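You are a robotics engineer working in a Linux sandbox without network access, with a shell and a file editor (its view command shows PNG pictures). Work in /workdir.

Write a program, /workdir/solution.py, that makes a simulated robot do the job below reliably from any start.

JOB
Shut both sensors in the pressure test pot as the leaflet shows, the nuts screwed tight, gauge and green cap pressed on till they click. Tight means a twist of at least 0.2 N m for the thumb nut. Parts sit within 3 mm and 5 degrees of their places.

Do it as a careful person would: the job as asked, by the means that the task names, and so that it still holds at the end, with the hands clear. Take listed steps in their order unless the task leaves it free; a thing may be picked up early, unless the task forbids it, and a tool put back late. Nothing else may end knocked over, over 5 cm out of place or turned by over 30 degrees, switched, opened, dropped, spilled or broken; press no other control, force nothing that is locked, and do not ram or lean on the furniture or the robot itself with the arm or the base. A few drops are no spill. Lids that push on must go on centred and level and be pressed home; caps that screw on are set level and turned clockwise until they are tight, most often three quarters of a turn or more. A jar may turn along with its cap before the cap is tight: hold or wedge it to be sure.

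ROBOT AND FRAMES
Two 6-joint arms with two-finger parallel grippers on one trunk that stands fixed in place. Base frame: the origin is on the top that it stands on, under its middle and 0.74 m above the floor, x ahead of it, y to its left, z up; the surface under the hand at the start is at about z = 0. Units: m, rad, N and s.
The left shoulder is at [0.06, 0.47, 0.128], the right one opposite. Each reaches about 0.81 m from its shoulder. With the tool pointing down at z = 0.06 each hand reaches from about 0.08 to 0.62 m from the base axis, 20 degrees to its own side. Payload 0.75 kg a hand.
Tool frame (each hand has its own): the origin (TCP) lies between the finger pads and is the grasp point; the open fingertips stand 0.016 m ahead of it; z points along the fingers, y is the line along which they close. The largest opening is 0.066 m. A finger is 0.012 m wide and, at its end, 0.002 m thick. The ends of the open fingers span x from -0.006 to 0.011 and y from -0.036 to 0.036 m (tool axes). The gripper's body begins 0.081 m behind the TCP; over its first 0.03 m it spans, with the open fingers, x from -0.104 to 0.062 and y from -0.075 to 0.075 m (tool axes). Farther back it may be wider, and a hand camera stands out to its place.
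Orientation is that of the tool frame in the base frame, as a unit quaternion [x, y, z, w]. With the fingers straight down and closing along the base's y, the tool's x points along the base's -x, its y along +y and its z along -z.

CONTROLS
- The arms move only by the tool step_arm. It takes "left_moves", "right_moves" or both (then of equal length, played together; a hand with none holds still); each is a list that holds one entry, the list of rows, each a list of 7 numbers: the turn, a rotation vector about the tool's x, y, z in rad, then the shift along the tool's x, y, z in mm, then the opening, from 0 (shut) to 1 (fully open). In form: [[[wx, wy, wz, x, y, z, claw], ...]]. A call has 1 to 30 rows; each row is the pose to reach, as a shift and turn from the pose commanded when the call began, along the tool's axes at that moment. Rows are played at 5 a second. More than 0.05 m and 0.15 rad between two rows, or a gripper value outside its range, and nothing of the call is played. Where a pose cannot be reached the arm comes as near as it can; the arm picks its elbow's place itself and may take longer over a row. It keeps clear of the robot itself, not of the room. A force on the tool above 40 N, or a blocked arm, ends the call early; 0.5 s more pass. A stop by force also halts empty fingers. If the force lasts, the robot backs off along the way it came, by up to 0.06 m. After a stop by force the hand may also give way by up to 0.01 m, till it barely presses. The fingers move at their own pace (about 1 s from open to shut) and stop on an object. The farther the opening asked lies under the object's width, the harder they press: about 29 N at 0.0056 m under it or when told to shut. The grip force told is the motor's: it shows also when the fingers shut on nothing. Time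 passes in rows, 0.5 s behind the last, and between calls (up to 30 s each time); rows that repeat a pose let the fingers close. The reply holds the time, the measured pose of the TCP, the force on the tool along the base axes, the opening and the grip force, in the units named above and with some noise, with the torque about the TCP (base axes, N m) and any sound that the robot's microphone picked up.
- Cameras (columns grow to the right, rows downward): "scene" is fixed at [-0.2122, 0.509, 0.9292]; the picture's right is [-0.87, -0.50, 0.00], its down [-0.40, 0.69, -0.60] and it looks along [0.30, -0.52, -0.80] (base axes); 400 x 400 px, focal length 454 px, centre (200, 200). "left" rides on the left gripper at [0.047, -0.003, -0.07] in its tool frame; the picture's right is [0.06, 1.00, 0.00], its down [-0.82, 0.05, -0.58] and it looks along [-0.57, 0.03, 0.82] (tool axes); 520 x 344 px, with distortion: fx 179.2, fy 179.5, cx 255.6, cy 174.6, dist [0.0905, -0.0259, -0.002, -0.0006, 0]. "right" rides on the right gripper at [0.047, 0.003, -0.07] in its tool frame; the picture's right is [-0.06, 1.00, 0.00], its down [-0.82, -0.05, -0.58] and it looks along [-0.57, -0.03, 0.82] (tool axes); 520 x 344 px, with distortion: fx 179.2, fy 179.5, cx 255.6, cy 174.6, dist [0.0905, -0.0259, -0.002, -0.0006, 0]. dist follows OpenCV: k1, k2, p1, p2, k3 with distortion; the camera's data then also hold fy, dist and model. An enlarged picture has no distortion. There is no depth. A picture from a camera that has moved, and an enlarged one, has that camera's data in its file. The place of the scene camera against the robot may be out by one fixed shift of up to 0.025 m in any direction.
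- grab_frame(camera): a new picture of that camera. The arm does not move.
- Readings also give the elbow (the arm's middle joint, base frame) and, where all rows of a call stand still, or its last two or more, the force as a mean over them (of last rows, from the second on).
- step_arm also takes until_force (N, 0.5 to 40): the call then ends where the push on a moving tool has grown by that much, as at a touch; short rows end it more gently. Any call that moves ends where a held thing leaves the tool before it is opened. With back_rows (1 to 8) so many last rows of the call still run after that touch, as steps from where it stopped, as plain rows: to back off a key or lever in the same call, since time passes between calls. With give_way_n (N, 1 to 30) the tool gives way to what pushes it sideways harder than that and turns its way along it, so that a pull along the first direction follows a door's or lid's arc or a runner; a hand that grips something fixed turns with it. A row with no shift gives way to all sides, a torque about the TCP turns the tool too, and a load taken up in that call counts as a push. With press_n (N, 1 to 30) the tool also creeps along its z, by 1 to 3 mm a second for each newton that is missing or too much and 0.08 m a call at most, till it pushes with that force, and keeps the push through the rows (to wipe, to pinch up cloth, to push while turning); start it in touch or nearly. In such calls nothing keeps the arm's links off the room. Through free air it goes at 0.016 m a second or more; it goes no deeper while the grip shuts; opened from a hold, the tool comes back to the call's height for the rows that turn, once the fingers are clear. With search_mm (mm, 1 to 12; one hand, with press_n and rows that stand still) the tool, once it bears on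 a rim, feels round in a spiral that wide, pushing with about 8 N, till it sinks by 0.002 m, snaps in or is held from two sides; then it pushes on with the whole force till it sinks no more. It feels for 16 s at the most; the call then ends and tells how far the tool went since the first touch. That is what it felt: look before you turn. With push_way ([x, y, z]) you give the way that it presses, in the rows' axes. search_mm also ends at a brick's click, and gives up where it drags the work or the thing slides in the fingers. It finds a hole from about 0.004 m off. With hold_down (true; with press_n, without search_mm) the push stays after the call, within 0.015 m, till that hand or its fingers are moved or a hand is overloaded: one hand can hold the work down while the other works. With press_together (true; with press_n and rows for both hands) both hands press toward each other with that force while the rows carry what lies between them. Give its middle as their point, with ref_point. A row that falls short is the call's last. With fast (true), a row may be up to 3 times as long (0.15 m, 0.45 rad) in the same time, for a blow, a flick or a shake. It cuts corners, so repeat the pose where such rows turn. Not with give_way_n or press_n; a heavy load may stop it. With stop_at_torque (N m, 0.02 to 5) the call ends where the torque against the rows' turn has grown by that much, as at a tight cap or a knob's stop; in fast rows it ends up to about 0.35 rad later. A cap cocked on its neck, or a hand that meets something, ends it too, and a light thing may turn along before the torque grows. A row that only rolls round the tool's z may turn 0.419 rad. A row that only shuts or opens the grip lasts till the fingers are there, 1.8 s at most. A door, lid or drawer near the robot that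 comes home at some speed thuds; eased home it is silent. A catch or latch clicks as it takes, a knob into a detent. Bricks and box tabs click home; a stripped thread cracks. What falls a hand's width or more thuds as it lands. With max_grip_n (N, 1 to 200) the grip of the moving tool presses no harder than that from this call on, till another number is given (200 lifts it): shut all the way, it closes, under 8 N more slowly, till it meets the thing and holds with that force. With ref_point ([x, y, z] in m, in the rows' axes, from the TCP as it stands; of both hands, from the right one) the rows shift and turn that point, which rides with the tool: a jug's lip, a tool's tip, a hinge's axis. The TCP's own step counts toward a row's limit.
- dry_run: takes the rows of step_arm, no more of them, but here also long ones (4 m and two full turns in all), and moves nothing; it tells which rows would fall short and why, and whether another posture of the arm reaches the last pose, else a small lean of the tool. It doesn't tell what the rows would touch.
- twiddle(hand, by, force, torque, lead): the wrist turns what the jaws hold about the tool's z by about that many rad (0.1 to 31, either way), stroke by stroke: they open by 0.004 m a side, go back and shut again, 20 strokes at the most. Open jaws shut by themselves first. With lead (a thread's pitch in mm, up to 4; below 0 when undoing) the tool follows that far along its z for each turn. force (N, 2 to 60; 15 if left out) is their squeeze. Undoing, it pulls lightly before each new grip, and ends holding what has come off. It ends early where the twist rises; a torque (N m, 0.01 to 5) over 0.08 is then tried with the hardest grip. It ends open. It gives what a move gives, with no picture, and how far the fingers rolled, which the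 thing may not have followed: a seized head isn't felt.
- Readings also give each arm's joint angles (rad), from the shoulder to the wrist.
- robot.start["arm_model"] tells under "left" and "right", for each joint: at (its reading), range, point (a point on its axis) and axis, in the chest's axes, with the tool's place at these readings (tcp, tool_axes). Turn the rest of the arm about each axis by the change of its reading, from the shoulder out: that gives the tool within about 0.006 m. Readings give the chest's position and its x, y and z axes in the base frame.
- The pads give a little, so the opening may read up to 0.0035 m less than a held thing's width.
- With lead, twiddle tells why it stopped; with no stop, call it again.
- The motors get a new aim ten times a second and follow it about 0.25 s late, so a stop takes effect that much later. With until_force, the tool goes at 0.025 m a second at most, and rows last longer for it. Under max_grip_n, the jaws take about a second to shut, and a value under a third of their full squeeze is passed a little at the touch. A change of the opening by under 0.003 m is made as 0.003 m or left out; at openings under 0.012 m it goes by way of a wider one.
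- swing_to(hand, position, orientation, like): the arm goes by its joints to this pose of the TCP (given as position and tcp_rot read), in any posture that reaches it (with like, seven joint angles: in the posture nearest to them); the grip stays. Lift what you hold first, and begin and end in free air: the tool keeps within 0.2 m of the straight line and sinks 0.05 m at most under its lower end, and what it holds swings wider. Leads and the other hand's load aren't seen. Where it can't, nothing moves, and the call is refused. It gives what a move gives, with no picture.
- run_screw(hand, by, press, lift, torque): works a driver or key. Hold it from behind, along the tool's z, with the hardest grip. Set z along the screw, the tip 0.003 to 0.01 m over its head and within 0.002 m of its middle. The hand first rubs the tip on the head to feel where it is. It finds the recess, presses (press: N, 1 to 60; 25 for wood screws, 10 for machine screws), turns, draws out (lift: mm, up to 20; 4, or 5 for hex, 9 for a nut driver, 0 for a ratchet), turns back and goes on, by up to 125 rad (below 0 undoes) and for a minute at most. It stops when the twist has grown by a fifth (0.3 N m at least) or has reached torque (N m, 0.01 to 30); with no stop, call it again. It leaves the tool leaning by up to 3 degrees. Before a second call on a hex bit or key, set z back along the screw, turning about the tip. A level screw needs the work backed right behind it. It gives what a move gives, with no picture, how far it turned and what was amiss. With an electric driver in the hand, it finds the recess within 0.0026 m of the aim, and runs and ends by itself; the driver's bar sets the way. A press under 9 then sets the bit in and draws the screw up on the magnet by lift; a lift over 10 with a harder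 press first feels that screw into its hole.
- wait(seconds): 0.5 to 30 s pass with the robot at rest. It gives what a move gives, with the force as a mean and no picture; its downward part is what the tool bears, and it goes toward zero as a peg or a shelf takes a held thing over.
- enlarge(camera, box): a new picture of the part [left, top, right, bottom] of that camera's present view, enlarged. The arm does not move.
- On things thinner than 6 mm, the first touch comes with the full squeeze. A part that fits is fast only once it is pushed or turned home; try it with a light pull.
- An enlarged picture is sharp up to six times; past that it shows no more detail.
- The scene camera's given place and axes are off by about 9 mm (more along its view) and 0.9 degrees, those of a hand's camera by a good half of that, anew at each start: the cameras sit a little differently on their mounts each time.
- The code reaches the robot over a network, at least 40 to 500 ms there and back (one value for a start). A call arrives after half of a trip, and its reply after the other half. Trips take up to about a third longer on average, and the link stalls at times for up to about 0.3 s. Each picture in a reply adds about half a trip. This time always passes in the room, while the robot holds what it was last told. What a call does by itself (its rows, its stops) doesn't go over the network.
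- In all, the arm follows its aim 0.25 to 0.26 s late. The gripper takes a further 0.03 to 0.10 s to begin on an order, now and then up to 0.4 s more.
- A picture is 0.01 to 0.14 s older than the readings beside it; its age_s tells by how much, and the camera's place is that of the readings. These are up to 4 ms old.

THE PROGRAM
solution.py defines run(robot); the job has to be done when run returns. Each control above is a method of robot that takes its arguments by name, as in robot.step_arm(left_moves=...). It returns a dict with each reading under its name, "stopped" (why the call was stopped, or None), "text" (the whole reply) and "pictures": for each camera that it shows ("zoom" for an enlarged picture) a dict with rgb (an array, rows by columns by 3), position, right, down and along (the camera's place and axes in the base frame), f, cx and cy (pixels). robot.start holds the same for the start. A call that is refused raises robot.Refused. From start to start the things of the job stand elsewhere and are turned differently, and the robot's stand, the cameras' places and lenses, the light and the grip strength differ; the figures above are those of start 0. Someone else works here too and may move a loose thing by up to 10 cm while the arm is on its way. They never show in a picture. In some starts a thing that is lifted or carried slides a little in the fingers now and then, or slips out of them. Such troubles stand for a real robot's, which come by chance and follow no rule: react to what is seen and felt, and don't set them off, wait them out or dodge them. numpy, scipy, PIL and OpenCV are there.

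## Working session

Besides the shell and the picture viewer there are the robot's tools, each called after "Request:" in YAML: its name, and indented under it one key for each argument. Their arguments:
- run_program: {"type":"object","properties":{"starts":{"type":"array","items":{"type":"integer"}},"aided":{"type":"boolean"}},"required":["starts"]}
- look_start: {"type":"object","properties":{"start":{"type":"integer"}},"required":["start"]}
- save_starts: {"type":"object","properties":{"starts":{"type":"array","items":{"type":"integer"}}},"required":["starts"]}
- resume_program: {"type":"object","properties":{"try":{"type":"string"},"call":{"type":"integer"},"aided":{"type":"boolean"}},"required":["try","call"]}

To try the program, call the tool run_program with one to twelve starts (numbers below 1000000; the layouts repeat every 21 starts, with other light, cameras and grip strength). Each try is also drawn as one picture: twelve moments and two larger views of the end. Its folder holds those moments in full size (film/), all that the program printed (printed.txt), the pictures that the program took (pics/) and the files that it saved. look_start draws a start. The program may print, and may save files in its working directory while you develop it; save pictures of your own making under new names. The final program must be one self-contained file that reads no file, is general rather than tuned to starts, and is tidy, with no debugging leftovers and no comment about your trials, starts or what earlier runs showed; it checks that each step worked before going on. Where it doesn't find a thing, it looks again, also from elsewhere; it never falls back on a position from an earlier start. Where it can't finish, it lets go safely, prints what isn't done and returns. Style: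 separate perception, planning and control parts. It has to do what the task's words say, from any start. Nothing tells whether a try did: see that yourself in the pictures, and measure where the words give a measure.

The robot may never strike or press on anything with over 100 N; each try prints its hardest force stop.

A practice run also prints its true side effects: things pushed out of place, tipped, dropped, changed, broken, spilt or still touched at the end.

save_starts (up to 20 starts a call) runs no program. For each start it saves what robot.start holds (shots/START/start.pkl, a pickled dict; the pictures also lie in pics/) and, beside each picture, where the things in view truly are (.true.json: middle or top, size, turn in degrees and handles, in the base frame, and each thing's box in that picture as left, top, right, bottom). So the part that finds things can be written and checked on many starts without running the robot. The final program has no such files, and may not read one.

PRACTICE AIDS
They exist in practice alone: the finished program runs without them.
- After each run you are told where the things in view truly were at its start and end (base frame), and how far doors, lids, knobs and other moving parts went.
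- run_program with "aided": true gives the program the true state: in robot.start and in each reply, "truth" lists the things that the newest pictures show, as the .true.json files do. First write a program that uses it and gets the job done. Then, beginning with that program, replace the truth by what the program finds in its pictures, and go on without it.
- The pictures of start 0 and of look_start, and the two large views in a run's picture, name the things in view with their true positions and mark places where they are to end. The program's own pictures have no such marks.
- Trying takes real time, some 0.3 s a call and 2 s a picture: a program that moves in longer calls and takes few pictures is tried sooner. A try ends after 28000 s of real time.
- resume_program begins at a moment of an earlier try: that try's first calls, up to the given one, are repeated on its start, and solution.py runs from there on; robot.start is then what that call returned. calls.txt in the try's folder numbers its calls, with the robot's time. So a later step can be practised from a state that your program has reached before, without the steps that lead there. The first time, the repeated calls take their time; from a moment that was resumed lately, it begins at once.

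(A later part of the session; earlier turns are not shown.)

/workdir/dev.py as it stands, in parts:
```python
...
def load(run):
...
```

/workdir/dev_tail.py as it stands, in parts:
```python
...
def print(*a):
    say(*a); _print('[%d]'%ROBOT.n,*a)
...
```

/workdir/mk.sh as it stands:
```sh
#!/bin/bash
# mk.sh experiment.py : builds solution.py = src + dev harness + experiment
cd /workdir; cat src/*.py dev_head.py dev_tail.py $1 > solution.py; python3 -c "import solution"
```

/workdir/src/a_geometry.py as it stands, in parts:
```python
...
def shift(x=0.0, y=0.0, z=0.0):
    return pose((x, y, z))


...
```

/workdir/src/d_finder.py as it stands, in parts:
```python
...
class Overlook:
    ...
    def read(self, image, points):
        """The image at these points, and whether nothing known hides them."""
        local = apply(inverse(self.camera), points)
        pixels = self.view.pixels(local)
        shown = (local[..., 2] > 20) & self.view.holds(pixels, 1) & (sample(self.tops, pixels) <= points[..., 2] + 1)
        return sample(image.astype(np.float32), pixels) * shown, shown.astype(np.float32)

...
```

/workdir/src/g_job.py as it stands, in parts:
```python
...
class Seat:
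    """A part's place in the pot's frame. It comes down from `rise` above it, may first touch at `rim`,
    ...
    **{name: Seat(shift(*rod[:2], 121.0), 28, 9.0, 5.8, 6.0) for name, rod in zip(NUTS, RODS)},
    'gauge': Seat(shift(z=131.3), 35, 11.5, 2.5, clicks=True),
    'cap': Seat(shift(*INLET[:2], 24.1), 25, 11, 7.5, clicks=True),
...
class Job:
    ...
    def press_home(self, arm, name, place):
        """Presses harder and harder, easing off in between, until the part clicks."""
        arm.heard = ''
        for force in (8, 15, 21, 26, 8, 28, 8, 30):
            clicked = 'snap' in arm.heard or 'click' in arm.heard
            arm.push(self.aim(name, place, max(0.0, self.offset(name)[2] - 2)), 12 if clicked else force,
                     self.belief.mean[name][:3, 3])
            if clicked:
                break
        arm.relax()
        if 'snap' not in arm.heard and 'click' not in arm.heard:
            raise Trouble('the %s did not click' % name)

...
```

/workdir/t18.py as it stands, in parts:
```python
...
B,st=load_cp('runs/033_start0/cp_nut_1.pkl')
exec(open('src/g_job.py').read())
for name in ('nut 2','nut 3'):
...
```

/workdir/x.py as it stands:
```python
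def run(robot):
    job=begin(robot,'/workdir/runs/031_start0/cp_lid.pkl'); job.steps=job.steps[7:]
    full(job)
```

```bash
cd /workdir && python3 - <<'E'
import re
s=open('src/g_job.py').read()
s=s.replace("for force in (8, 15, 21, 26, 8, 28, 8, 30):","for force in (8, 13, 17, 20, 8, 22, 8, 24):")
s=s.replace("Seat(shift(z=131.3), 35, 11.5, 2.5, clicks=True)","Seat(shift(z=132.0), 35, 10.8, 1.8, clicks=True)")
open('src/g_job.py','w').write(s)
E
echo 'def run(robot): full(begin(robot))' > x.py && ./mk.sh x.py
```

```text
(no output)
```

Request:
run_program:
  starts: [0,1,2,3]
  aided: true

```text
start 0: the program ran to its end; ended at 1397 s after 685 calls; force stops 0; side effects: none; picture: runs/038_start0/film.png
truly, at the start (base frame, m): test pot base middle [0.195, -0.022, 0.065], turned -90.0 degrees; lower seal middle [0.031, 0.144, 0.012], turned -80.0 degrees; sensor cradle middle [-0.01, 0.258, 0.01], turned -88.0 degrees; finished sensor middle [0.041, -0.19, 0.038], turned -68.0 degrees; finished sensor middle [0.072, -0.177, 0.038], turned -68.0 degrees; clear barrel middle [0.189, 0.306, 0.045], turned -89.0 degrees; upper seal middle [0.254, 0.171, 0.004], turned -85.0 degrees; pot lid middle [0.273, -0.213, 0.018], turned -80.0 degrees; thumb nut middle [0.216, -0.366, 0.008], turned -96.0 degrees; thumb nut middle [0.164, -0.373, 0.008], turned -81.0 degrees; thumb nut middle [0.292, -0.349, 0.008], turned -85.0 degrees; pressure gauge middle [0.085, -0.254, 0.027], turned -68.0 degrees; safety goggles middle [0.6, 0.54, 0.037], turned -76.0 degrees; sensor holder middle [0.068, -0.212, 0.008], turned -68.0 degrees; leaflet middle [0.499, -0.048, 0.133], turned -98.0 degrees
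truly, at the end (base frame, m): test pot base middle [0.192, -0.021, 0.065], turned -93.0 degrees; lower seal middle [0.206, -0.021, 0.017], turned -79.0 degrees; sensor cradle middle [0.206, -0.022, 0.036], turned 87.0 degrees; finished sensor middle [0.196, -0.022, 0.067], turned -93.0 degrees; finished sensor middle [0.216, -0.023, 0.067], turned -93.0 degrees; clear barrel middle [0.207, -0.022, 0.065], turned -93.0 degrees; pot lid middle [0.207, -0.021, 0.125], turned -93.0 degrees; thumb nut middle [0.269, -0.025, 0.128], turned 169.0 degrees; thumb nut middle [0.179, 0.034, 0.128], turned 93.0 degrees; thumb nut middle [0.173, -0.073, 0.128], turned -156.0 degrees; pressure gauge middle [0.207, -0.021, 0.153], turned -74.0 degrees; inlet cap middle [0.116, -0.016, 0.031], turned 46.0 degrees; safety goggles middle [0.6, 0.54, 0.037], turned -76.0 degrees; sensor holder middle [0.068, -0.213, 0.008], turned -68.0 degrees; leaflet middle [0.499, -0.048, 0.133], turned -98.0 degrees
[685] The pot is shut.

start 1: the program ran to its end; ended at 201 s after 92 calls; force stops 2, the hardest at 47 N; side effects: none; picture: runs/038_start1/film.png
truly, at the start (base frame, m): test pot base middle [0.245, 0.006, 0.065], turned -83.0 degrees; lower seal middle [0.053, 0.201, 0.012], turned -75.0 degrees; sensor cradle middle [0.075, 0.338, 0.01], turned -101.0 degrees; finished sensor middle [0.042, -0.1, 0.038], turned -93.0 degrees; finished sensor middle [0.076, -0.101, 0.038], turned -93.0 degrees; clear barrel middle [0.21, 0.342, 0.045], turned -108.0 degrees; upper seal middle [0.263, 0.182, 0.004], turned -71.0 degrees; pot lid middle [0.204, -0.187, 0.018], turned -97.0 degrees; thumb nut middle [0.137, -0.305, 0.008], turned -90.0 degrees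; thumb nut middle [0.318, -0.346, 0.008], turned -89.0 degrees; thumb nut middle [0.362, -0.225, 0.008], turned -57.0 degrees; pressure gauge middle [0.056, -0.177, 0.027], turned -93.0 degrees; inlet cap middle [0.19, -0.373, 0.007], turned -116.0 degrees; leaflet middle [0.524, 0.061, 0.133], turned -105.0 degrees; sensor holder middle [0.058, -0.131, 0.008], turned -93.0 degrees; seal rest middle [0.053, 0.201, 0.005], turned -75.0 degrees
truly, at the end (base frame, m): test pot base middle [0.245, 0.006, 0.065], turned -83.0 degrees; lower seal middle [0.056, 0.192, 0.012], turned -76.0 degrees; sensor cradle middle [0.075, 0.338, 0.01], turned -101.0 degrees; finished sensor middle [0.042, -0.1, 0.038], turned -93.0 degrees; finished sensor middle [0.076, -0.101, 0.038], turned -93.0 degrees; clear barrel middle [0.21, 0.342, 0.045], turned -108.0 degrees; upper seal middle [0.263, 0.182, 0.004], turned -71.0 degrees; pot lid middle [0.204, -0.187, 0.018], turned -97.0 degrees; thumb nut middle [0.137, -0.305, 0.008], turned -90.0 degrees; thumb nut middle [0.318, -0.346, 0.008], turned -89.0 degrees; thumb nut middle [0.362, -0.225, 0.008], turned -57.0 degrees; pressure gauge middle [0.056, -0.177, 0.027], turned -93.0 degrees; inlet cap middle [0.19, -0.373, 0.007], turned -116.0 degrees; leaflet middle [0.524, 0.061, 0.133], turned -105.0 degrees; sensor holder middle [0.058, -0.131, 0.008], turned -93.0 degrees; seal rest middle [0.055, 0.192, 0.005], turned -76.0 degrees
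[36] STOPPED stopped in row 7 (left hand): the force on the tool passed its limit at 47 N (the readings are from after the 
[36] Trouble: the left arm was stopped
[52] Trouble: the lower seal is not where it was
[66] Trouble: the lower seal is not where it was
[85] STOPPED stopped in row 7 (left hand): the force on the tool passed its limit at 45 N (the readings are from after the 
[85] Trouble: the left arm was stopped
[85] Giving up: the left arm was stopped
[92] Not done: 21 steps from put in the lower seal

start 2: the program ran to its end; ended at 1041 s after 561 calls; force stops 0; side effects: none; picture: runs/038_start2/film.png
truly, at the start (base frame, m): test pot base middle [0.206, -0.005, 0.065], turned -88.0 degrees; lower seal middle [0.047, 0.154, 0.012], turned -71.0 degrees; sensor cradle middle [0.031, 0.311, 0.01], turned -103.0 degrees; finished sensor middle [0.013, -0.14, 0.038], turned -87.0 degrees; finished sensor middle [0.047, -0.138, 0.038], turned -87.0 degrees; clear barrel middle [0.187, 0.32, 0.045], turned -79.0 degrees; upper seal middle [0.242, 0.171, 0.004], turned -82.0 degrees; pot lid middle [0.194, -0.211, 0.018], turned -78.0 degrees; thumb nut middle [0.027, -0.307, 0.008], turned -69.0 degrees; thumb nut middle [0.114, -0.355, 0.008], turned -100.0 degrees; thumb nut middle [0.339, -0.315, 0.008], turned -113.0 degrees; pressure gauge middle [0.035, -0.215, 0.027], turned -87.0 degrees; inlet cap middle [0.106, -0.318, 0.007], turned -88.0 degrees; safety goggles middle [0.6, 0.54, 0.037], turned -76.0 degrees; leaflet middle [0.524, -0.048, 0.133], turned -100.0 degrees
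truly, at the end (base frame, m): test pot base middle [0.206, -0.008, 0.065], turned -87.0 degrees; lower seal middle [0.221, -0.007, 0.017], turned -65.0 degrees; sensor cradle middle [0.22, -0.007, 0.036], turned 93.0 degrees; finished sensor middle [0.21, -0.007, 0.067], turned -87.0 degrees; finished sensor middle [0.231, -0.006, 0.067], turned -87.0 degrees; clear barrel middle [0.221, -0.006, 0.065], turned -21.0 degrees; pot lid middle [0.221, -0.007, 0.126], turned -87.0 degrees; thumb nut middle [0.283, -0.004, 0.128], turned -84.0 degrees; thumb nut middle [0.187, 0.045, 0.129], turned -48.0 degrees; thumb nut middle [0.192, -0.062, 0.129], turned -173.0 degrees; pressure gauge middle [0.035, -0.215, 0.027], turned -87.0 degrees; inlet cap middle [0.106, -0.318, 0.007], turned -88.0 degrees; seal rest middle [0.049, 0.159, 0.005], turned -71.0 degrees; sensor holder middle [0.032, -0.169, 0.008], turned -87.0 degrees; leaflet middle [0.524, -0.048, 0.133], turned -100.0 degrees
[524] Trouble: the left hand cannot reach
[541] Trouble: the left hand cannot reach
[556] Trouble: the left hand cannot reach
[558] Giving up: the left hand cannot reach
[559] Trouble: the left hand cannot reach
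[561] Not done: 7 steps from tighten nut 2

start 3: the program ran to its end; ended at 274 s after 144 calls; force stops 4, the hardest at 48 N; side effects: none; picture: runs/038_start3/film.png
truly, at the start (base frame, m): test pot base middle [0.186, -0.009, 0.065], turned -88.0 degrees; lower seal middle [0.055, 0.149, 0.012], turned -97.0 degrees; sensor cradle middle [0.045, 0.322, 0.01], turned -110.0 degrees; finished sensor middle [0.049, -0.171, 0.038], turned -103.0 degrees; finished sensor middle [0.083, -0.179, 0.038], turned -103.0 degrees; clear barrel middle [0.221, 0.368, 0.045], turned -116.0 degrees; upper seal middle [0.286, 0.189, 0.004], turned -112.0 degrees; pot lid middle [0.209, -0.203, 0.018], turned -80.0 degrees; thumb nut middle [0.135, -0.343, 0.008], turned -100.0 degrees; thumb nut middle [0.186, -0.368, 0.008], turned -99.0 degrees; thumb nut middle [0.288, -0.345, 0.008], turned -81.0 degrees; pressure gauge middle [0.049, -0.249, 0.027], turned -103.0 degrees; safety goggles middle [0.6, 0.54, 0.037], turned -76.0 degrees; sensor holder middle [0.059, -0.204, 0.008], turned -103.0 degrees; leaflet middle [0.531, -0.084, 0.133], turned -83.0 degrees
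truly, at the end (base frame, m): test pot base middle [0.186, -0.009, 0.065], turned -88.0 degrees; lower seal middle [0.2, -0.008, 0.017], turned -105.0 degrees; sensor cradle middle [0.048, 0.322, 0.01], turned -110.0 degrees; finished sensor middle [0.049, -0.171, 0.038], turned -103.0 degrees; finished sensor middle [0.083, -0.179, 0.038], turned -103.0 degrees; clear barrel middle [0.221, 0.368, 0.045], turned -116.0 degrees; upper seal middle [0.286, 0.189, 0.004], turned -112.0 degrees; pot lid middle [0.209, -0.203, 0.018], turned -80.0 degrees; thumb nut middle [0.135, -0.343, 0.008], turned -100.0 degrees; thumb nut middle [0.186, -0.368, 0.008], turned -99.0 degrees; thumb nut middle [0.288, -0.345, 0.008], turned -81.0 degrees; pressure gauge middle [0.049, -0.249, 0.027], turned -103.0 degrees; safety goggles middle [0.6, 0.54, 0.037], turned -76.0 degrees; sensor holder middle [0.059, -0.204, 0.008], turned -103.0 degrees; leaflet middle [0.531, -0.084, 0.133], turned -83.0 degrees
[78] STOPPED stopped in row 7 (left hand): the force on the tool passed its limit at 46 N (the readings are from after the 
[78] Trouble: the left arm was stopped
[94] STOPPED stopped in row 7 (left hand): the force on the tool passed its limit at 42 N (the readings are from after the 
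[94] Trouble: the left arm was stopped
[115] STOPPED stopped in row 7 (left hand): the force on the tool passed its limit at 48 N (the readings are from after the 
[115] Trouble: the left arm was stopped
[132] STOPPED stopped in row 7 (left hand): the force on the tool passed its limit at 45 N (the readings are from after the 
[132] Trouble: the left arm was stopped
[132] Giving up: the left arm was stopped
[144] Not done: 20 steps from put in the cradle
```

```bash
cd /workdir && for s in 1 3; do echo "#### $s"; cut -c1-220 runs/038_start$s/log.txt | head -70; done
```

```text
#### 1
[6|8s]   stock left 
[6|8s]   votes {'upper seal': 1, 'lower seal': 1, 'cradle': 1, 'barrel': 1}
[8|14s]   stock left !gauge:23/0.26/0
[8|14s]   votes {'upper seal': 2, 'lower seal': 2, 'cradle': 2, 'barrel': 2, 'base': 1}
[10|21s]   stock left 
[10|21s]   votes {'upper seal': 3, 'lower seal': 3, 'cradle': 3, 'barrel': 3, 'base': 2}
[12|25s]   stock left 
[12|25s]   votes {'upper seal': 4, 'lower seal': 3, 'cradle': 3, 'barrel': 3, 'base': 3, 'lid': 1}
[14|30s]   stock right !base:152/0.24/15 !sensor 1:28/0.07/1
[14|30s]   votes {'upper seal': 5, 'lower seal': 4, 'cradle': 4, 'barrel': 4, 'base': 3, 'lid': 2, 'gauge': 1, 'nut 1': 1, 'nut 2': 1, 'nut 3': 1, 'cap': 1}
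[16|35s]   stock right 
[16|35s]   votes {'upper seal': 6, 'lower seal': 5, 'cradle': 5, 'barrel': 5, 'base': 4, 'lid': 3, 'gauge': 2, 'nut 1': 2, 'nut 2': 1, 'nut 3': 2, 'cap': 1}
[18|42s]   stock right 
[18|42s]   votes {'upper seal': 7, 'lower seal': 6, 'cradle': 5, 'barrel': 5, 'base': 5, 'lid': 4, 'gauge': 3, 'nut 1': 3, 'nut 2': 1, 'nut 3': 3, 'cap': 2, 'holder': 1, 'sensor 1': 1, 'sensor 2': 1}
[20|46s]   stock right 
[20|46s]   votes {'upper seal': 8, 'lower seal': 7, 'cradle': 6, 'barrel': 6, 'base': 6, 'lid': 5, 'gauge': 3, 'nut 1': 3, 'nut 2': 1, 'nut 3': 3, 'cap': 2, 'holder': 1, 'sensor 1': 2, 'sensor 2': 1}
[21|46s]   stock scene 
[21|46s]   votes {'upper seal': 9, 'lower seal': 8, 'cradle': 7, 'barrel': 6, 'base': 7, 'lid': 6, 'gauge': 4, 'nut 1': 4, 'nut 2': 2, 'nut 3': 4, 'cap': 3, 'holder': 1, 'sensor 1': 3, 'sensor 2': 2}
[21|46s] errors upper seal [11. -6. -1.] lower seal [10. -3. -0.] cradle [12. -3. -0.] barrel [13. -5.  0.] base [ 9. -7.  0.] lid [ 6. -6.  0.] gauge [ 6. -4. -0.] nut 1 [ 6. -5.  0.] nut 2 [ 5. -7.  0.] nut 3 [ 6. -8. 
[21|46s]    left [ 0.71  1.89 -3.67 -1.78 -0.43  0.59  0.   -0.89  1.76  0.03  1.1   0.  ] cam [-0.31 -1.59  1.23  0.22  2.2  -1.42] fr [ 2.64 -0.71  2.53 -0.8  -0.99  2.17] [1.02 0.99 0.89 0.96 1.02 1.03]
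[21|46s]    right [ 0.4  -0.53  0.35 -3.58 -1.24  0.56  0.    0.38 -0.09  0.34 -0.44  0.  ] cam [ 0.13 -0.1   0.35 -5.06 -3.09  1.15] fr [ 0.99 -3.7   2.26  0.14 -5.34  0.66] [1.01 1.   0.95 1.02 1.01 1.12]
[21|46s] CHECKPOINT 21
[21|46s] ===== put in the lower seal
[22|53s] pick lower seal left at [ 29.02 162.73  25.69] lean 10 q [ 1.75  0.01  2.34 -0.19  0.74  1.12]
[25|58s]   look left lower seal:214/0.98/5
[28|62s]   look left lower seal:201/0.93/17
[36|78s] STOPPED stopped in row 7 (left hand): the force on the tool passed its limit at 47 N (the readings are from after the 
[36|78s] Trouble: the left arm was stopped
[43|88s]   stock left !lid:20/0.05/0 !upper seal:35/0.09/0
[43|88s]   votes {'upper seal': 9, 'lower seal': 1, 'cradle': 8, 'barrel': 6, 'base': 7, 'lid': 6, 'gauge': 4, 'nut 1': 4, 'nut 2': 2, 'nut 3': 4, 'cap': 3, 'holder': 1, 'sensor 1': 3, 'sensor 2': 3}
[45|92s]   stock left 
[45|92s]   votes {'upper seal': 10, 'lower seal': 1, 'cradle': 9, 'barrel': 7, 'base': 8, 'lid': 7, 'gauge': 4, 'nut 1': 5, 'nut 2': 2, 'nut 3': 4, 'cap': 3, 'holder': 1, 'sensor 1': 3, 'sensor 2': 3}
[47|95s]   stock left 
[47|95s]   votes {'upper seal': 11, 'lower seal': 2, 'cradle': 10, 'barrel': 7, 'base': 9, 'lid': 8, 'gauge': 4, 'nut 1': 5, 'nut 2': 2, 'nut 3': 5, 'cap': 3, 'holder': 1, 'sensor 1': 3, 'sensor 2': 3}
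[48|99s] pick lower seal left at [ 75.76 241.37  24.97] lean 10 q [ 1.36 -0.11  2.49  0.23  0.89 -2.19]
[52|109s]   look left !lower seal:201/0.07/2
[52|109s] Trouble: the lower seal is not where it was
[57|119s]   stock left !lid:25/0.16/2 !upper seal:35/0.17/1
[57|119s]   votes {'upper seal': 11, 'lower seal': 1, 'cradle': 11, 'barrel': 7, 'base': 9, 'lid': 8, 'gauge': 5, 'nut 1': 5, 'nut 2': 2, 'nut 3': 5, 'cap': 3, 'holder': 1, 'sensor 1': 3, 'sensor 2': 4}
[59|123s]   stock left !sensor 1:24/0.29/0
[59|123s]   votes {'upper seal': 12, 'lower seal': 1, 'cradle': 12, 'barrel': 8, 'base': 10, 'lid': 9, 'gauge': 5, 'nut 1': 6, 'nut 2': 2, 'nut 3': 5, 'cap': 3, 'holder': 1, 'sensor 1': 3, 'sensor 2': 4}
[61|126s]   stock left 
[61|126s]   votes {'upper seal': 13, 'lower seal': 2, 'cradle': 13, 'barrel': 8, 'base': 11, 'lid': 10, 'gauge': 5, 'nut 1': 6, 'nut 2': 2, 'nut 3': 6, 'cap': 3, 'holder': 1, 'sensor 1': 3, 'sensor 2': 4}
[62|130s] pick lower seal left at [ 75.57 241.85  24.95] lean 10 q [ 1.36 -0.11  2.49  0.23  0.88 -2.19]
[66|140s]   look left !lower seal:203/0.11/2
[66|140s] Trouble: the lower seal is not where it was
[71|150s]   stock left 
[71|150s]   votes {'upper seal': 14, 'lower seal': 1, 'cradle': 14, 'barrel': 9, 'base': 11, 'lid': 11, 'gauge': 6, 'nut 1': 6, 'nut 2': 2, 'nut 3': 6, 'cap': 3, 'holder': 1, 'sensor 1': 4, 'sensor 2': 5}
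[73|153s]   stock left 
[73|153s]   votes {'upper seal': 15, 'lower seal': 2, 'cradle': 15, 'barrel': 10, 'base': 12, 'lid': 12, 'gauge': 6, 'nut 1': 7, 'nut 2': 2, 'nut 3': 6, 'cap': 4, 'holder': 1, 'sensor 1': 4, 'sensor 2': 5}
[74|158s] pick lower seal left at [ 74.53 241.25  25.55] lean 10 q [ 1.36 -0.11  2.48  0.23  0.89 -2.19]
[78|167s]   look left lower seal:195/0.96/5
[81|171s]   look left lower seal:191/0.95/5
[85|178s] STOPPED stopped in row 7 (left hand): the force on the tool passed its limit at 45 N (the readings are from after the 
[85|178s] Trouble: the left arm was stopped
[85|178s] DONE? lower seal [-206.09 -190.71   -5.46] tilt 0.0 yaw 80.8 truth {'centre': [0.055, 0.194, 0.012], 'yaw': -75.0, 'tilt': 1, 'foot_top_z': [0.009, 0.016]}
[85|178s] Giving up: the left arm was stopped
[85|178s] Traceback (most recent call last):
  File "solution.py", line 2067, in full
    try: job.do()
         ~~~~~~^^
  File "solution.py", line 1586, in do
    self.attempt(*self.steps[0][1:])
    ~~~~~~~~~~~~^^^^^^^^^^^^^^^^^^^^
  File "solution.py", line 1959, in <lambda>
    setattr(cls,name,lambda self,*a,**k: fn(orig,self,*a,**k))
                                         ~~^^^^^^^^^^^^^^^^^^
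  File "solution.py", line 2032, in _
    try: orig(self,step,name)
         ~~~~^^^^^^^^^^^^^^^^
#### 3
[6|6s]   stock left 
[6|6s]   votes {'base': 1, 'upper seal': 1, 'lower seal': 1, 'cradle': 1, 'barrel': 1}
[8|12s]   stock left 
[8|12s]   votes {'base': 2, 'upper seal': 2, 'lower seal': 2, 'cradle': 2, 'barrel': 2}
[10|19s]   stock left 
[10|19s]   votes {'base': 3, 'upper seal': 3, 'lower seal': 3, 'cradle': 3, 'barrel': 3}
[12|23s]   stock left !gauge:42/0.21/0
[12|23s]   votes {'base': 4, 'upper seal': 4, 'lower seal': 3, 'cradle': 3, 'barrel': 3}
[14|28s]   stock right 
[14|28s]   votes {'base': 5, 'upper seal': 5, 'lower seal': 4, 'cradle': 4, 'barrel': 4, 'lid': 1, 'gauge': 1, 'nut 1': 1, 'nut 2': 1, 'nut 3': 1}
[16|33s]   stock right 
[16|33s]   votes {'base': 6, 'upper seal': 6, 'lower seal': 5, 'cradle': 5, 'barrel': 4, 'lid': 1, 'gauge': 2, 'nut 1': 1, 'nut 2': 1, 'nut 3': 1, 'cap': 1}
[18|40s]   stock right 
[18|40s]   votes {'base': 7, 'upper seal': 7, 'lower seal': 6, 'cradle': 5, 'barrel': 4, 'lid': 2, 'gauge': 3, 'nut 1': 2, 'nut 2': 2, 'nut 3': 1, 'holder': 1, 'sensor 1': 1, 'sensor 2': 1, 'cap': 2}
[20|44s]   stock right 
[20|44s]   votes {'base': 8, 'upper seal': 8, 'lower seal': 7, 'cradle': 5, 'barrel': 5, 'lid': 3, 'gauge': 3, 'nut 1': 2, 'nut 2': 2, 'nut 3': 1, 'holder': 1, 'sensor 1': 1, 'sensor 2': 1, 'cap': 2}
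[21|44s]   stock scene 
[21|44s]   votes {'base': 9, 'upper seal': 9, 'lower seal': 8, 'cradle': 6, 'barrel': 6, 'lid': 4, 'gauge': 4, 'nut 1': 3, 'nut 2': 3, 'nut 3': 1, 'holder': 1, 'sensor 1': 2, 'sensor 2': 2, 'cap': 2}
[23|50s]   stock right 
[23|50s]   votes {'base': 10, 'upper seal': 9, 'lower seal': 8, 'cradle': 6, 'barrel': 6, 'lid': 5, 'gauge': 4, 'nut 1': 4, 'nut 2': 3, 'nut 3': 2, 'holder': 1, 'sensor 1': 2, 'sensor 2': 2, 'cap': 2}
[23|50s] errors base [-1. -1.  0.] upper seal [-1. -1. -1.] lower seal [-2. -2. -0.] cradle [-3. -1.  0.] barrel [-2. -1.  0.] lid [ 0. -2.  0.] gauge [-0. -4. -0.] nut 1 [ 2. -4.  0.] nut 3 [ 2. -3.  0.] nut 2 [ 1. -4. 
[23|50s]    left [ 0.73  0.47 -0.35 -3.04  0.74  1.68  0.    0.03  0.19 -0.3  -0.78 -0.  ] cam [ 0.18  0.33 -0.28 -0.03  4.01  4.37] fr [-1.73 -2.65  0.23  5.03 -0.77 -4.36] [1.   0.83 1.01 1.02 0.98 1.05]
[23|50s]    right [ 2.58  0.6  -0.48 -6.46 -0.6   2.13 -0.    0.11  0.08 -0.24 -0.29  0.  ] cam [ 0.53 -0.26 -0.35 -0.71  0.41  1.99] fr [-1.66 -3.02 -2.12  2.22  0.42 -1.84] [0.93 1.01 0.82 0.91 0.94 1.07]
[23|50s] CHECKPOINT 21
[23|50s] ===== put in the lower seal
[24|58s] pick lower seal left at [ 10.81 121.65  25.65] lean 10 q [ 1.76  0.12  2.15 -0.12  0.73  0.82]
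[27|63s]   look left lower seal:193/0.96/8
[30|67s]   look left lower seal:183/0.93/0
[38|80s]   look left lower seal:125/0.94/18
[38|80s] held: width 5.4 vs plan [ 0.24 -0.2   0.05 -1.86  2.49 -0.34]
[40|86s]   look left base:367/0.62/9 lower seal:139/0.94/0
[41|86s]   look right base:516/0.78/9 lower seal:117/1.00/3
[41|86s] inspect lower seal [  2.38   2.06 129.11] tilt 3.31 change [-2.97 -0.73  0.1   0.79 -2.28 -0.15]
[46|97s]   look left base:289/0.57/3 lower seal:90/1.00/0
[47|97s]   look right base:354/0.64/2 lower seal:93/0.97/3
[47|97s] inspect lower seal [ 1.92  0.12 18.85] tilt 4.67 change [-0.2   0.16  0.12  0.32 -1.55  0.15]
[51|105s] release lower seal [-0.05  0.14  8.05] F [0.0, 1.4, -1.2]
[54|108s]   look left base:448/0.72/2 lower seal:66/0.80/2
[55|108s]   look right base:493/0.76/2 lower seal:42/0.88/1
[55|108s] DONE? lower seal [-0.65 -0.31 -2.07] tilt 1.8 yaw 75.0 truth {'centre': [0.2, -0.008, 0.017], 'yaw': -104.0, 'tilt': 0, 'foot_top_z': [0.014, 0.02]}
[55|108s] CHECKPOINT 20
[55|108s] ===== put in the cradle
[56|111s] pick cradle left at [ 21.71 321.46  24.56] lean 15 q [ 1.84 -0.22  2.59  0.03  1.01 -0.09]
[59|118s]   look left cradle:239/0.91/16
[62|122s]   look left cradle:238/0.90/3
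[67|129s]   look left cradle:228/0.82/20
[67|129s] held: width 3.5 vs plan [ 0.16  8.47 -0.33 -1.15 -0.01 -0.89]
[70|143s]   look left base:166/0.60/4 cradle:220/0.78/5
[71|143s]   look right base:503/0.88/4 cradle:152/0.91/29
[71|143s] inspect cradle [ -0.92  -1.1  113.44] tilt 1.37 change [-0.07  0.96  0.41  0.56 -0.24 -0.52]
[74|150s]   look left base:338/0.63/15 cradle:121/0.88/1
[75|150s]   look right base:504/0.80/1 cradle:125/0.87/4
[75|150s] inspect cradle [ 1.51 -0.93 20.31] tilt 0.76 change [-0.24  0.31  0.18  0.25 -1.04 -0.5 ]
[78|156s] STOPPED stopped in row 7 (left hand): the force on the tool passed its limit at 46 N (the readings are from after the 
[78|156s] Trouble: the left arm was stopped
[80|157s]   look left cradle:229/0.81/1
[85|164s]   look left base:175/0.76/12 cradle:202/0.77/1
[86|164s]   look right base:518/0.85/1 cradle:165/0.92/9
[86|164s] inspect cradle [ -1.87   0.7  105.93] tilt 1.26 change [ 0.06  0.1   0.08 -0.43 -0.67 -0.73]
[90|173s]   look left base:335/0.59/8 cradle:121/0.88/0
[91|173s]   look right base:497/0.82/1 cradle:126/0.87/4
[91|173s] inspect cradle [ 1.56 -0.44 20.69] tilt 0.87 change [-0.23  0.29  0.12 -0.37 -1.3  -0.5 ]
[94|180s] STOPPED stopped in row 7 (left hand): the force on the tool passed its limit at 42 N (the readings are from after the 
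[94|180s] Trouble: the left arm was stopped
[96|181s]   look left cradle:228/0.81/1
[101|188s]   look left base:183/0.82/9 cradle:186/0.77/1
[102|188s]   look right base:523/0.85/1 cradle:165/0.89/5
[102|188s] inspect cradle [-0.89  0.02 98.49] tilt 1.69 change [ 0.05  0.1   0.13 -0.69 -0.76 -0.74]
[111|207s]   look left base:347/0.64/6 cradle:120/0.87/0
[112|207s]   look right base:499/0.84/1 cradle:125/0.86/1
```

```bash
cd /workdir && grep -v '\]   look' runs/038_start2/log.txt | cut -c1-200 | tail -75
```

```text
[506|950s] stroke nut 1 right low -2.7 by 2.70 turned 2.70 w 22.9 Tz 0.01  gap 0.25 pot [0.13 0.04 0.23] lid tilt 0.1
[511|962s] stroke nut 1 right low -2.7 by 2.70 turned 2.58 w 22.3 Tz -0.12 stop gap -0.11 pot [ 0.11 -0.01  0.18] lid tilt 0.2
[512|964s] DONE? nut 1 [-0.56  0.55 -0.06] tilt 0.7 yaw -165.0 truth {'centre': [0.283, -0.004, 0.128], 'yaw': -84.0, 'tilt': 0, 'foot_top_z': [0.121, 0.136]}
[512|964s] CHECKPOINT 07
[512|964s] ===== tighten nut 2
[524|990s] stroke nut 2 left low -2.7 by 2.70 turned -0.35 w 23.2 Tz 0.04  gap 0.68 pot [0. 0. 0.] lid tilt 0.2
[524|990s] Trouble: the left hand cannot reach
[541|1013s] stroke nut 2 left low -2.7 by 2.70 turned -0.35 w 23.2 Tz 0.07  gap 0.65 pot [0. 0. 0.] lid tilt 0.2
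[541|1013s] Trouble: the left hand cannot reach
[556|1032s] stroke nut 2 left low -2.7 by 2.70 turned -0.35 w 22.3 Tz 0.08  gap 0.63 pot [0. 0. 0.] lid tilt 0.2
[556|1032s] Trouble: the left hand cannot reach
[558|1034s] DONE? nut 2 [0.15 0.01 1.04] tilt 1.9 yaw -150.0 truth {'centre': [0.187, 0.045, 0.129], 'yaw': -48.0, 'tilt': 0, 'foot_top_z': [0.122, 0.137]}
[558|1034s] Giving up: the left hand cannot reach
[558|1034s] Traceback (most recent call last):
  File "solution.py", line 1592, in attempt
    return step(name)
  File "solution.py", line 1872, in tighten
    stalled = self.stroke(arm, name, low, angle, 0.15, stop_at_torque=self.TWIST, max_grip_n=200)
  File "solution.py", line 1959, in <lambda>
    setattr(cls,name,lambda self,*a,**k: fn(orig,self,*a,**k))
                                         ~~^^^^^^^^^^^^^^^^^^
  File "solution.py", line 2025, in _
    try: return orig(self,arm,name,low,angle,*a,**k)
                ~~~~^^^^^^^^^^^^^^^^^^^^^^^^^^^^^^^^
  File "solution.py", line 1846, in stroke
    arm.roll(angle, pace, **limits)
    ~~~~~~~~^^^^^^^^^^^^^^^^^^^^^^^
  File "solution.py", line 1530, in roll
    return self.play_poses([self.command @ pose(about) @ turn(z=angle * k / count) @ inverse(pose(about))
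           ~~~~~~~~~~~~~~~^^^^^^^^^^^^^^^^^^^^^^^^^^^^^^^^^^^^^^^^^^^^^^^^^^^^^^^^^^^^^^^^^^^^^^^^^^^^^^^
                            for k in range(count + 1)], **options)
                            ^^^^^^^^^^^^^^^^^^^^^^^^^^^^^^^^^^^^^^
  File "solution.py", line 1450, in play_poses
    raise Trouble('the %s hand cannot reach' % self.hand)
<run_path>.Trouble: the left hand cannot reach

During handling of the above exception, another exception occurred:

Traceback (most recent call last):
  File "solution.py", line 2067, in full
    try: job.do()
         ~~~~~~^^
  File "solution.py", line 1586, in do
    self.attempt(*self.steps[0][1:])
    ~~~~~~~~~~~~^^^^^^^^^^^^^^^^^^^^
  File "solution.py", line 1959, in <lambda>
    setattr(cls,name,lambda self,*a,**k: fn(orig,self,*a,**k))
                                         ~~^^^^^^^^^^^^^^^^^^
  File "solution.py", line 2032, in _
    try: orig(self,step,name)
         ~~~~^^^^^^^^^^^^^^^^
  File "solution.py", line 1597, in attempt
    self.recover(name)
    ~~~~~~~~~~~~^^^^^^
  File "solution.py", line 1897, in recover
    self.back_off(arm, name)
    ~~~~~~~~~~~~~^^^^^^^^^^^
  File "solution.py", line 1891, in back_off
    arm.glide(shift(z=25) @ arm.tool, free=False)
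    ~~~~~~~~~^^^^^^^^^^^^^^^^^^^^^^^^^^^^^^^^^^^^
  File "solution.py", line 1488, in glide
    return self.follow(self.line(self.tool, T, pace), free)
                       ~~~~~~~~~^^^^^^^^^^^^^^^^^^^^
  File "solution.py", line 1485, in line
    return [self.joints_for(start @ step_pose(step * k / count)) for k in range(1, count + 1)]
            ~~~~~~~~~~~~~~~^^^^^^^^^^^^^^^^^^^^^^^^^^^^^^^^^^^^^
  File "solution.py", line 1411, in joints_for
    raise Trouble('the %s hand cannot reach' % self.hand)
<run_path>.Trouble: the left hand cannot reach

[559|1035s] Trouble: the left hand cannot reach
[561|1041s] Not done: 7 steps from tighten nut 2
[561|1041s] errors base [-2.  1. -0.] upper seal [-2. -0. -1.] lower seal [-2.  0. -2.] cradle [-2.  1. -1.] barrel [-3.  0. -1.] lid [-2.  1. -0.] gauge [-3.  0. -0.] nut 1 [-1.  1. -2.] nut 2 [-2.  
[561|1041s]    left [ 0.41  0.46 -0.55 -1.07  1.13  1.7  -0.    0.11  0.27 -0.14 -0.96  0.  ] cam [ 0.62  0.02 -0.2   3.48 -1.02 -0.62] fr [ 0.71 -1.66 -0.52  2.33 -0.38  2.75] [1.35 1.02 1.23 0.8  1.
[561|1041s]    right [-0.08  0.32  0.29  0.57 -0.1   0.53 -0.   -0.04  0.05 -0.22 -0.23 -0.  ] cam [ 0.04 -0.17  0.31 -3.03  0.96  6.03] fr [ 27.73   7.08  10.55 -23.55   1.24  40.78] [1.04 1.01 1.05 
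```

```bash
cd /workdir && cat > calls.py <<'E'
import pickle,sys,numpy as np
np.set_printoptions(precision=3,suppress=True,linewidth=200)
run,hand,a,b=sys.argv[1],sys.argv[2],int(sys.argv[3]),int(sys.argv[4])
L=pickle.load(open('runs/%s/log.pkl'%run,'rb'))
for n,k,kw,r in L:
    if a<=n<=b:
        o={x:y for x,y in kw.items() if 'moves' not in x}
        mv=[x for x in kw if 'moves' in x]
        if hand+'_position' in r:
            print(n,k,mv and (mv[0],len(kw[mv[0]][0])),o,'p',np.round(np.array(r[hand+'_position'])*1e3,1),'q',np.array(r[hand+'_joint angles'])[[0,1,3,4,5,6]],'F',r[hand+'_contact_force'],'T',r[hand+'_ft_torque'],'w',r[hand+'_gripper_width'],(r.get('stopped') or '')[:60])
            if len(sys.argv)>5 and mv: print(np.array(kw[mv[0]][0])); print(r['text'][:int(sys.argv[5])])
        else: print(n,k,o)
E
python3 calls.py 038_start1 left 22 37; python3 calls.py 038_start1 left 36 36 700; echo; python3 calls.py 038_start3 left 72 79;  python3 calls.py 038_start3 left 78 78 700; echo; python3 calls.py 038_start2 left 513 526; python3 calls.py 038_start2 left 523 523 900
```

```text
22 step_arm ('right_moves', 11) {} p [164.1 130.8 238.6] q [ 1.253 -0.194  1.775  0.037  1.286 -0.01 ] F [-1.0, -0.6, -0.8] T [-0.04, 0.0, -0.03] w 0.066 
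23 step_arm ('left_moves', 16) {} p [ 31.5 179.5  74.1] q [ 1.752 -0.117  2.253 -0.152  0.944  1.065] F [0.6, -0.4, -0.5] T [-0.08, 0.06, 0.0] w 0.066 
24 step_arm ('left_moves', 1) {} p [ 31.5 179.4  74.2] q [ 1.754 -0.117  2.253 -0.154  0.944  1.068] F [0.4, 1.8, -1.1] T [-0.1, -0.01, -0.02] w 0.0215 
25 enlarge {'camera': 'left', 'box': [204, 0, 470, 176]}
26 step_arm ('left_moves', 6) {} p [ 26.3 176.9  53.5] q [ 1.759 -0.07   2.286 -0.147  0.85   1.009] F [0.8, 0.0, -2.2] T [-0.12, 0.08, 0.05] w 0.0215 
27 step_arm ('left_moves', 7) {} p [ 26.1 177.4  46.5] q [ 1.766 -0.056  2.297 -0.161  0.827  1.025] F [0.4, 1.8, -0.7] T [-0.07, -0.05, -0.02] w 0.0215 
28 enlarge {'camera': 'left', 'box': [206, 0, 502, 196]}
29 step_arm ('left_moves', 5) {} p [ 26.1 174.7  29. ] q [ 1.761 -0.007  2.314 -0.164  0.756  1.038] F [-0.2, -0.3, 0.4] T [0.19, -0.04, 0.03] w 0.0215 
30 step_arm ('left_moves', 7) {} p [ 25.9 172.7  27.2] q [ 1.761 -0.003  2.323 -0.171  0.731  1.04 ] F [0.3, 1.9, 12.5] T [-0.12, 0.27, -0.01] w 0.0211 
31 step_arm ('left_moves', 7) {} p [ 25.1 173.   26.7] q [ 1.765 -0.003  2.323 -0.173  0.73   1.051] F [-0.5, 2.0, 16.3] T [0.07, 0.22, -0.01] w 0.0212 
32 step_arm ('left_moves', 7) {} p [ 26.2 173.2  26.4] q [ 1.763 -0.002  2.323 -0.176  0.731  1.045] F [0.0, 7.2, 18.5] T [-0.06, 0.24, -0.06] w 0.021 
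33 step_arm ('left_moves', 7) {} p [ 26.6 172.7  25.8] q [ 1.761  0.     2.323 -0.175  0.726  1.042] F [-0.6, 5.4, 22.7] T [-0.26, 0.27, -0.11] w 0.021 
34 step_arm ('left_moves', 7) {} p [ 26.5 173.5  25.8] q [ 1.761  0.     2.321 -0.173  0.733  1.04 ] F [-1.1, 3.7, 25.2] T [0.02, 0.16, -0.05] w 0.021 
35 step_arm ('left_moves', 7) {} p [ 26.5 172.8  25.8] q [ 1.761  0.     2.323 -0.175  0.73   1.047] F [-0.7, 6.6, 26.7] T [-0.16, 0.36, -0.04] w 0.0209 
36 step_arm ('left_moves', 7) {} p [ 26.  173.7  26.2] q [ 1.761 -0.002  2.321 -0.169  0.735  1.037] F [1.5, 2.7, 7.7] T [-0.19, 0.18, -0.01] w 0.021 stopped in row 7 (left hand): the force on the tool passed i
37 step_arm ('left_moves', 2) {} p [ 26.  173.6  26.3] q [ 1.761 -0.002  2.321 -0.169  0.735  1.037] F [0.5, 2.3, 9.9] T [0.07, 0.05, 0.02] w 0.0212 
36 step_arm ('left_moves', 7) {} p [ 26.  173.7  26.2] q [ 1.761 -0.002  2.321 -0.169  0.735  1.037] F [1.5, 2.7, 7.7] T [-0.19, 0.18, -0.01] w 0.021 stopped in row 7 (left hand): the force on the tool passed i
[[  0.023  -0.015  -0.002  -3.751  -4.928  -8.545   0.318]
 [  0.012  -0.005   0.008  -1.072  -3.922 -11.895   0.318]
 [  0.012  -0.005   0.008  -1.072  -3.922 -11.895   0.318]
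 [ -0.017   0.011   0.005   2.857   3.244   2.598   0.318]
 [ -0.018   0.011   0.001   2.868   4.066   6.497   0.318]
 [ -0.018   0.011   0.001   2.868   4.066   6.497   0.318]
 [ -0.004   0.003   0.001   0.732   0.744   1.323   0.318]]
t: 77.8
left_position: [0.026, 0.1737, 0.0262]
left_tcp_rot: [0.409, 0.91, -0.033, 0.066]
left_contact_force: [1.5, 2.7, 7.7]
left_ft_torque: [-0.19, 0.18, -0.01]
left_gripper_width: 0.021
left_grasp_force: 0.0
left_joint angles: [1.761, -0.002, 0.0, 2.321, -0.169, 0.735, 1.037]
left_elbow: [0.0491, 0.4119, 0.428]
right_position: [0.1904, -0.1542, 0.2123]
right_tcp_rot: [-0.503, 0.799, 0.201, 0.26]
right_contact_force: [1.4, 1.1, 1.9]
right_ft_torque: [-0.22, 0.08, 0.01]
right_gripper_width: 0.066
right_grasp_force: 0.1
right_joint angles: [1.157, -0.45, 0.0, 2.206, 0.056, 0.717, 0.003]
right_elbow: [0.029, -0.5411, 0.424]
left joints allow a turn about the tool's z of: [4.014, -1.92]
chest 

72 step_arm ('left_moves', 7) {} p [213.6   0.1 167.1] q [1.183 0.204 1.578 0.218 0.948 2.716] F [0.5, -1.6, -1.0] T [-0.04, -0.07, 0.0] w 0.0035 
73 step_arm ('left_moves', 18) {} p [217.9  -0.6  73.9] q [1.18  0.309 1.763 0.279 0.646 2.634] F [-1.3, 2.8, 8.0] T [0.15, 0.37, -0.17] w 0.0035 
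74 enlarge {'camera': 'left', 'box': [0, 0, 520, 344]}
75 enlarge {'camera': 'right', 'box': [162, 29, 377, 171]}
76 step_arm ('left_moves', 7) {} p [218.3  -2.   74.9] q [1.178 0.305 1.77  0.295 0.627 2.618] F [-0.7, 4.1, 17.6] T [0.5, 0.72, -0.38] w 0.0035 
77 step_arm ('left_moves', 7) {} p [218.5  -2.   74.8] q [1.18  0.305 1.77  0.29  0.627 2.623] F [0.1, 6.7, 24.2] T [0.78, 1.15, -0.55] w 0.0035 
78 step_arm ('left_moves', 7) {} p [218.4  -2.3  75.1] q [1.178 0.305 1.772 0.297 0.625 2.62 ] F [1.2, -0.4, 2.1] T [0.27, 0.2, -0.14] w 0.0035 stopped in row 7 (left hand): the force on the tool passed i
79 step_arm ('left_moves', 2) {} p [218.8  -1.9  75.1] q [1.18  0.304 1.772 0.286 0.625 2.63 ] F [-1.7, 4.9, 8.2] T [0.18, 0.41, -0.16] w 0.0035 
78 step_arm ('left_moves', 7) {} p [218.4  -2.3  75.1] q [1.178 0.305 1.772 0.297 0.625 2.62 ] F [1.2, -0.4, 2.1] T [0.27, 0.2, -0.14] w 0.0035 stopped in row 7 (left hand): the force on the tool passed i
[[ -0.001   0.007  -0.002   4.866   0.14   -2.289   0.   ]
 [ -0.009  -0.023   0.005  -0.958   3.721   3.351   0.   ]
 [ -0.009  -0.023   0.005  -0.958   3.721   3.351   0.   ]
 [ -0.009  -0.03   -0.002  -9.366   1.921   9.38    0.   ]
 [ -0.007  -0.03   -0.004 -11.612   0.372  12.673   0.   ]
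 [ -0.007  -0.03   -0.004 -11.612   0.372  12.673   0.   ]
 [ -0.002  -0.011   0.001  -3.583   0.189   4.386   0.   ]]
t: 155.9
left_position: [0.2184, -0.0023, 0.0751]
left_tcp_rot: [0.711, -0.66, 0.169, 0.174]
left_contact_force: [1.2, -0.4, 2.1]
left_ft_torque: [0.27, 0.2, -0.14]
left_gripper_width: 0.0035
left_grasp_force: 33.1
left_joint angles: [1.178, 0.305, 0.0, 1.772, 0.297, 0.625, 2.62]
left_elbow: [0.116, 0.3339, 0.396]
right_position: [0.1479, -0.1798, 0.2104]
right_tcp_rot: [-0.537, 0.774, 0.227, 0.247]
right_contact_force: [-0.8, 1.2, -0.2]
right_ft_torque: [0.02, 0.01, -0.01]
right_gripper_width: 0.0659
right_grasp_force: 0.0
right_joint angles: [1.223, -0.597, 0.0, 2.316, 0.117, 0.745, -0.047]
right_elbow: [0.019, -0.582, 0.41]
left joints allow a turn about the tool's z of: [5.585, -0.349]
c

513 step_arm ('right_moves', 20) {} p [163.3 155.7 215.4] q [ 1.246 -0.508  2.25   0.017  0.696 -0.031] F [0.7, 0.2, 0.6] T [-0.03, -0.01, 0.0] w 0.066 
514 step_arm ('right_moves', 1) {} p [163.3 155.7 215.4] q [ 1.246 -0.508  2.25   0.017  0.696 -0.031] F [0.0, 0.3, 0.1] T [-0.01, -0.01, -0.01] w 0.066 
515 step_arm ('left_moves', 30) {} p [183.   54.5 186.6] q [ 1.272  0.183  1.478  0.023  1.374 -2.356] F [-2.5, 9.4, -4.5] T [-0.15, -0.11, 0.01] w 0.066 
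516 step_arm ('left_moves', 9) {} p [184.   43.3 177.3] q [ 1.279  0.284  1.361  0.019  1.477 -2.697] F [1.1, -3.0, 1.3] T [0.17, 0.12, 0.02] w 0.066 
517 step_arm ('left_moves', 1) {} p [184.1  43.3 177.3] q [ 1.279  0.284  1.361  0.019  1.477 -2.697] F [0.8, -2.5, 2.0] T [0.19, 0.13, 0.01] w 0.0329 
518 enlarge {'camera': 'left', 'box': [137, 0, 447, 205]}
519 enlarge {'camera': 'right', 'box': [154, 11, 386, 164]}
520 step_arm ('left_moves', 6) {} p [184.4  43.2 149.6] q [ 1.278  0.295  1.438  0.021  1.386 -2.705] F [0.7, -3.0, 1.2] T [0.21, 0.15, 0.03] w 0.0329 
521 step_arm ('left_moves', 7) {} p [186.3  44.2 142.1] q [ 1.274  0.3    1.456  0.019  1.367 -2.707] F [-2.0, 6.9, -3.2] T [-0.21, -0.12, -0.01] w 0.0329 
522 step_arm ('left_moves', 7) {} p [184.6  43.9 142.4] q [ 1.278  0.298  1.457  0.019  1.367 -2.702] F [-3.0, 5.9, -4.1] T [-0.19, -0.1, 0.02] w 0.0329 
523 step_arm ('left_moves', 20) {'stop_at_torque': 0.33, 'max_grip_n': 200} p [184.2  43.5 142.6] q [ 1.279  0.298  1.457  0.017  1.367 -3.053] F [0.7, 0.8, -1.0] T [0.12, 0.26, 0.04] w 0.0232 
524 swing_to [] {'hand': 'left', 'position': [0.18474125490362042, 0.04187486279672203, 0.15251120069764237], 'orientation': [0.8300339736692234, -0.5570951798305191, 0.012713369163448398, 0.02295503014579146], 'like': [1.2801855538520337, 0.29836316610959657, 0.0, 1.4562846533309377, 0.01778439101717855, 1.3663225360608702, -3.0526930949668025]} p [184.2  43.5 142.6] q [ 1.279  0.298  1.457  0.017  1.367 -3.054] F [0.8, -2.4, 4.9] T [0.34, -0.08, -0.05] w 0.0232 
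525 step_arm ('left_moves', 2) {} p [184.2  43.5 142.5] q [ 1.279  0.298  1.457  0.017  1.365 -3.054] F [0.2, -2.1, 2.3] T [0.39, -0.1, -0.05] w 0.0232 
526 step_arm ('left_moves', 1) {} p [184.4  43.5 142.6] q [ 1.279  0.298  1.457  0.017  1.365 -3.047] F [0.2, -0.6, -0.6] T [0.16, 0.13, -0.02] w 0.0325 
523 step_arm ('left_moves', 20) {'stop_at_torque': 0.33, 'max_grip_n': 200} p [184.2  43.5 142.6] q [ 1.279  0.298  1.457  0.017  1.367 -3.053] F [0.7, 0.8, -1.0] T [0.12, 0.26, 0.04] w 0.0232 
[[ 0.     0.     0.     0.     0.     0.     0.   ]
 [-0.     0.     0.142  0.     0.     0.     0.   ]
 [-0.     0.     0.284  0.     0.     0.     0.   ]
 [-0.     0.     0.426  0.     0.     0.     0.   ]
 [-0.     0.     0.568  0.     0.     0.     0.   ]
 [-0.     0.     0.711  0.     0.     0.     0.   ]
 [-0.     0.     0.853  0.     0.     0.     0.   ]
 [-0.     0.     0.995  0.     0.     0.     0.   ]
 [-0.     0.     1.137  0.     0.     0.     0.   ]
 [-0.     0.     1.279  0.     0.     0.     0.   ]
 [-0.     0.     1.421  0.     0.     0.     0.   ]
 [-0.     0.     1.563  0.     0.     0.     0.   ]
 [-0.    -0.     1.705  0.     0.     0.     0.   ]
 [-0.    -0.     1.847  0.     0.     0.     0.   ]
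 [-0.    -0.     1.989  0.     0.     0.     0.   ]
 [-0.    -0.     2.132  0.     0.     0.     0.   ]
 [-0.    -0.     2.274  0.     0.     0.     0.   ]
 [-0.    -0.     2.416  0.     0.     0.     0.   ]
 [-0.    -0.     2.558  0.     0.     0.     0.   ]
 [-0.    -0.     2.7    0.     0.     0.     0.   ]]
t: 989.4
left_position: [0.1842, 0.0435, 0.1426]
left_tcp_rot: [0.829, -0.559, 0.002, 0.013]
left_contact_force: [0.7, 0.8, -1.0]
left_ft_torque: [0.12, 0.26, 0.04]
left_gripper_width: 0.0232
left_grasp_force: 33.3
left_joint angles: [1.279, 0.298, 0.0, 1.457, 0.017, 1.367, -3.053]
left_elbow: [0.1019, 0.3311, 0.397]
left hand out of reach, approached as far as the arm can: row 4 (row 4: joint 6 at its end (1 is at the shoulder); short by 0.002 m and 0.052 rad)
right_position: [0.1645, -0.1762, 0.225]
right_tcp_rot: [-0.556, 0.752, 0.201, 0.292]
right_contact_force: [1.0, -0.2, 1.0]
right_ft_torque: [-0.1, 0.03, -0.01]
right_gripper_width: 0.066
right_grasp_force: 0.1
right_joint angles: [1.223, -0.595, 0.0, 2.285, 0.016, 0.728, -0.059]
right_elbow: [0.02, -0.5821, 0.4101]
left joints allow a turn about the tool's z of: [0.0, -6.109]
chest position: [0.0002, -0.0, 0.1279]
chest axes: [[1
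```

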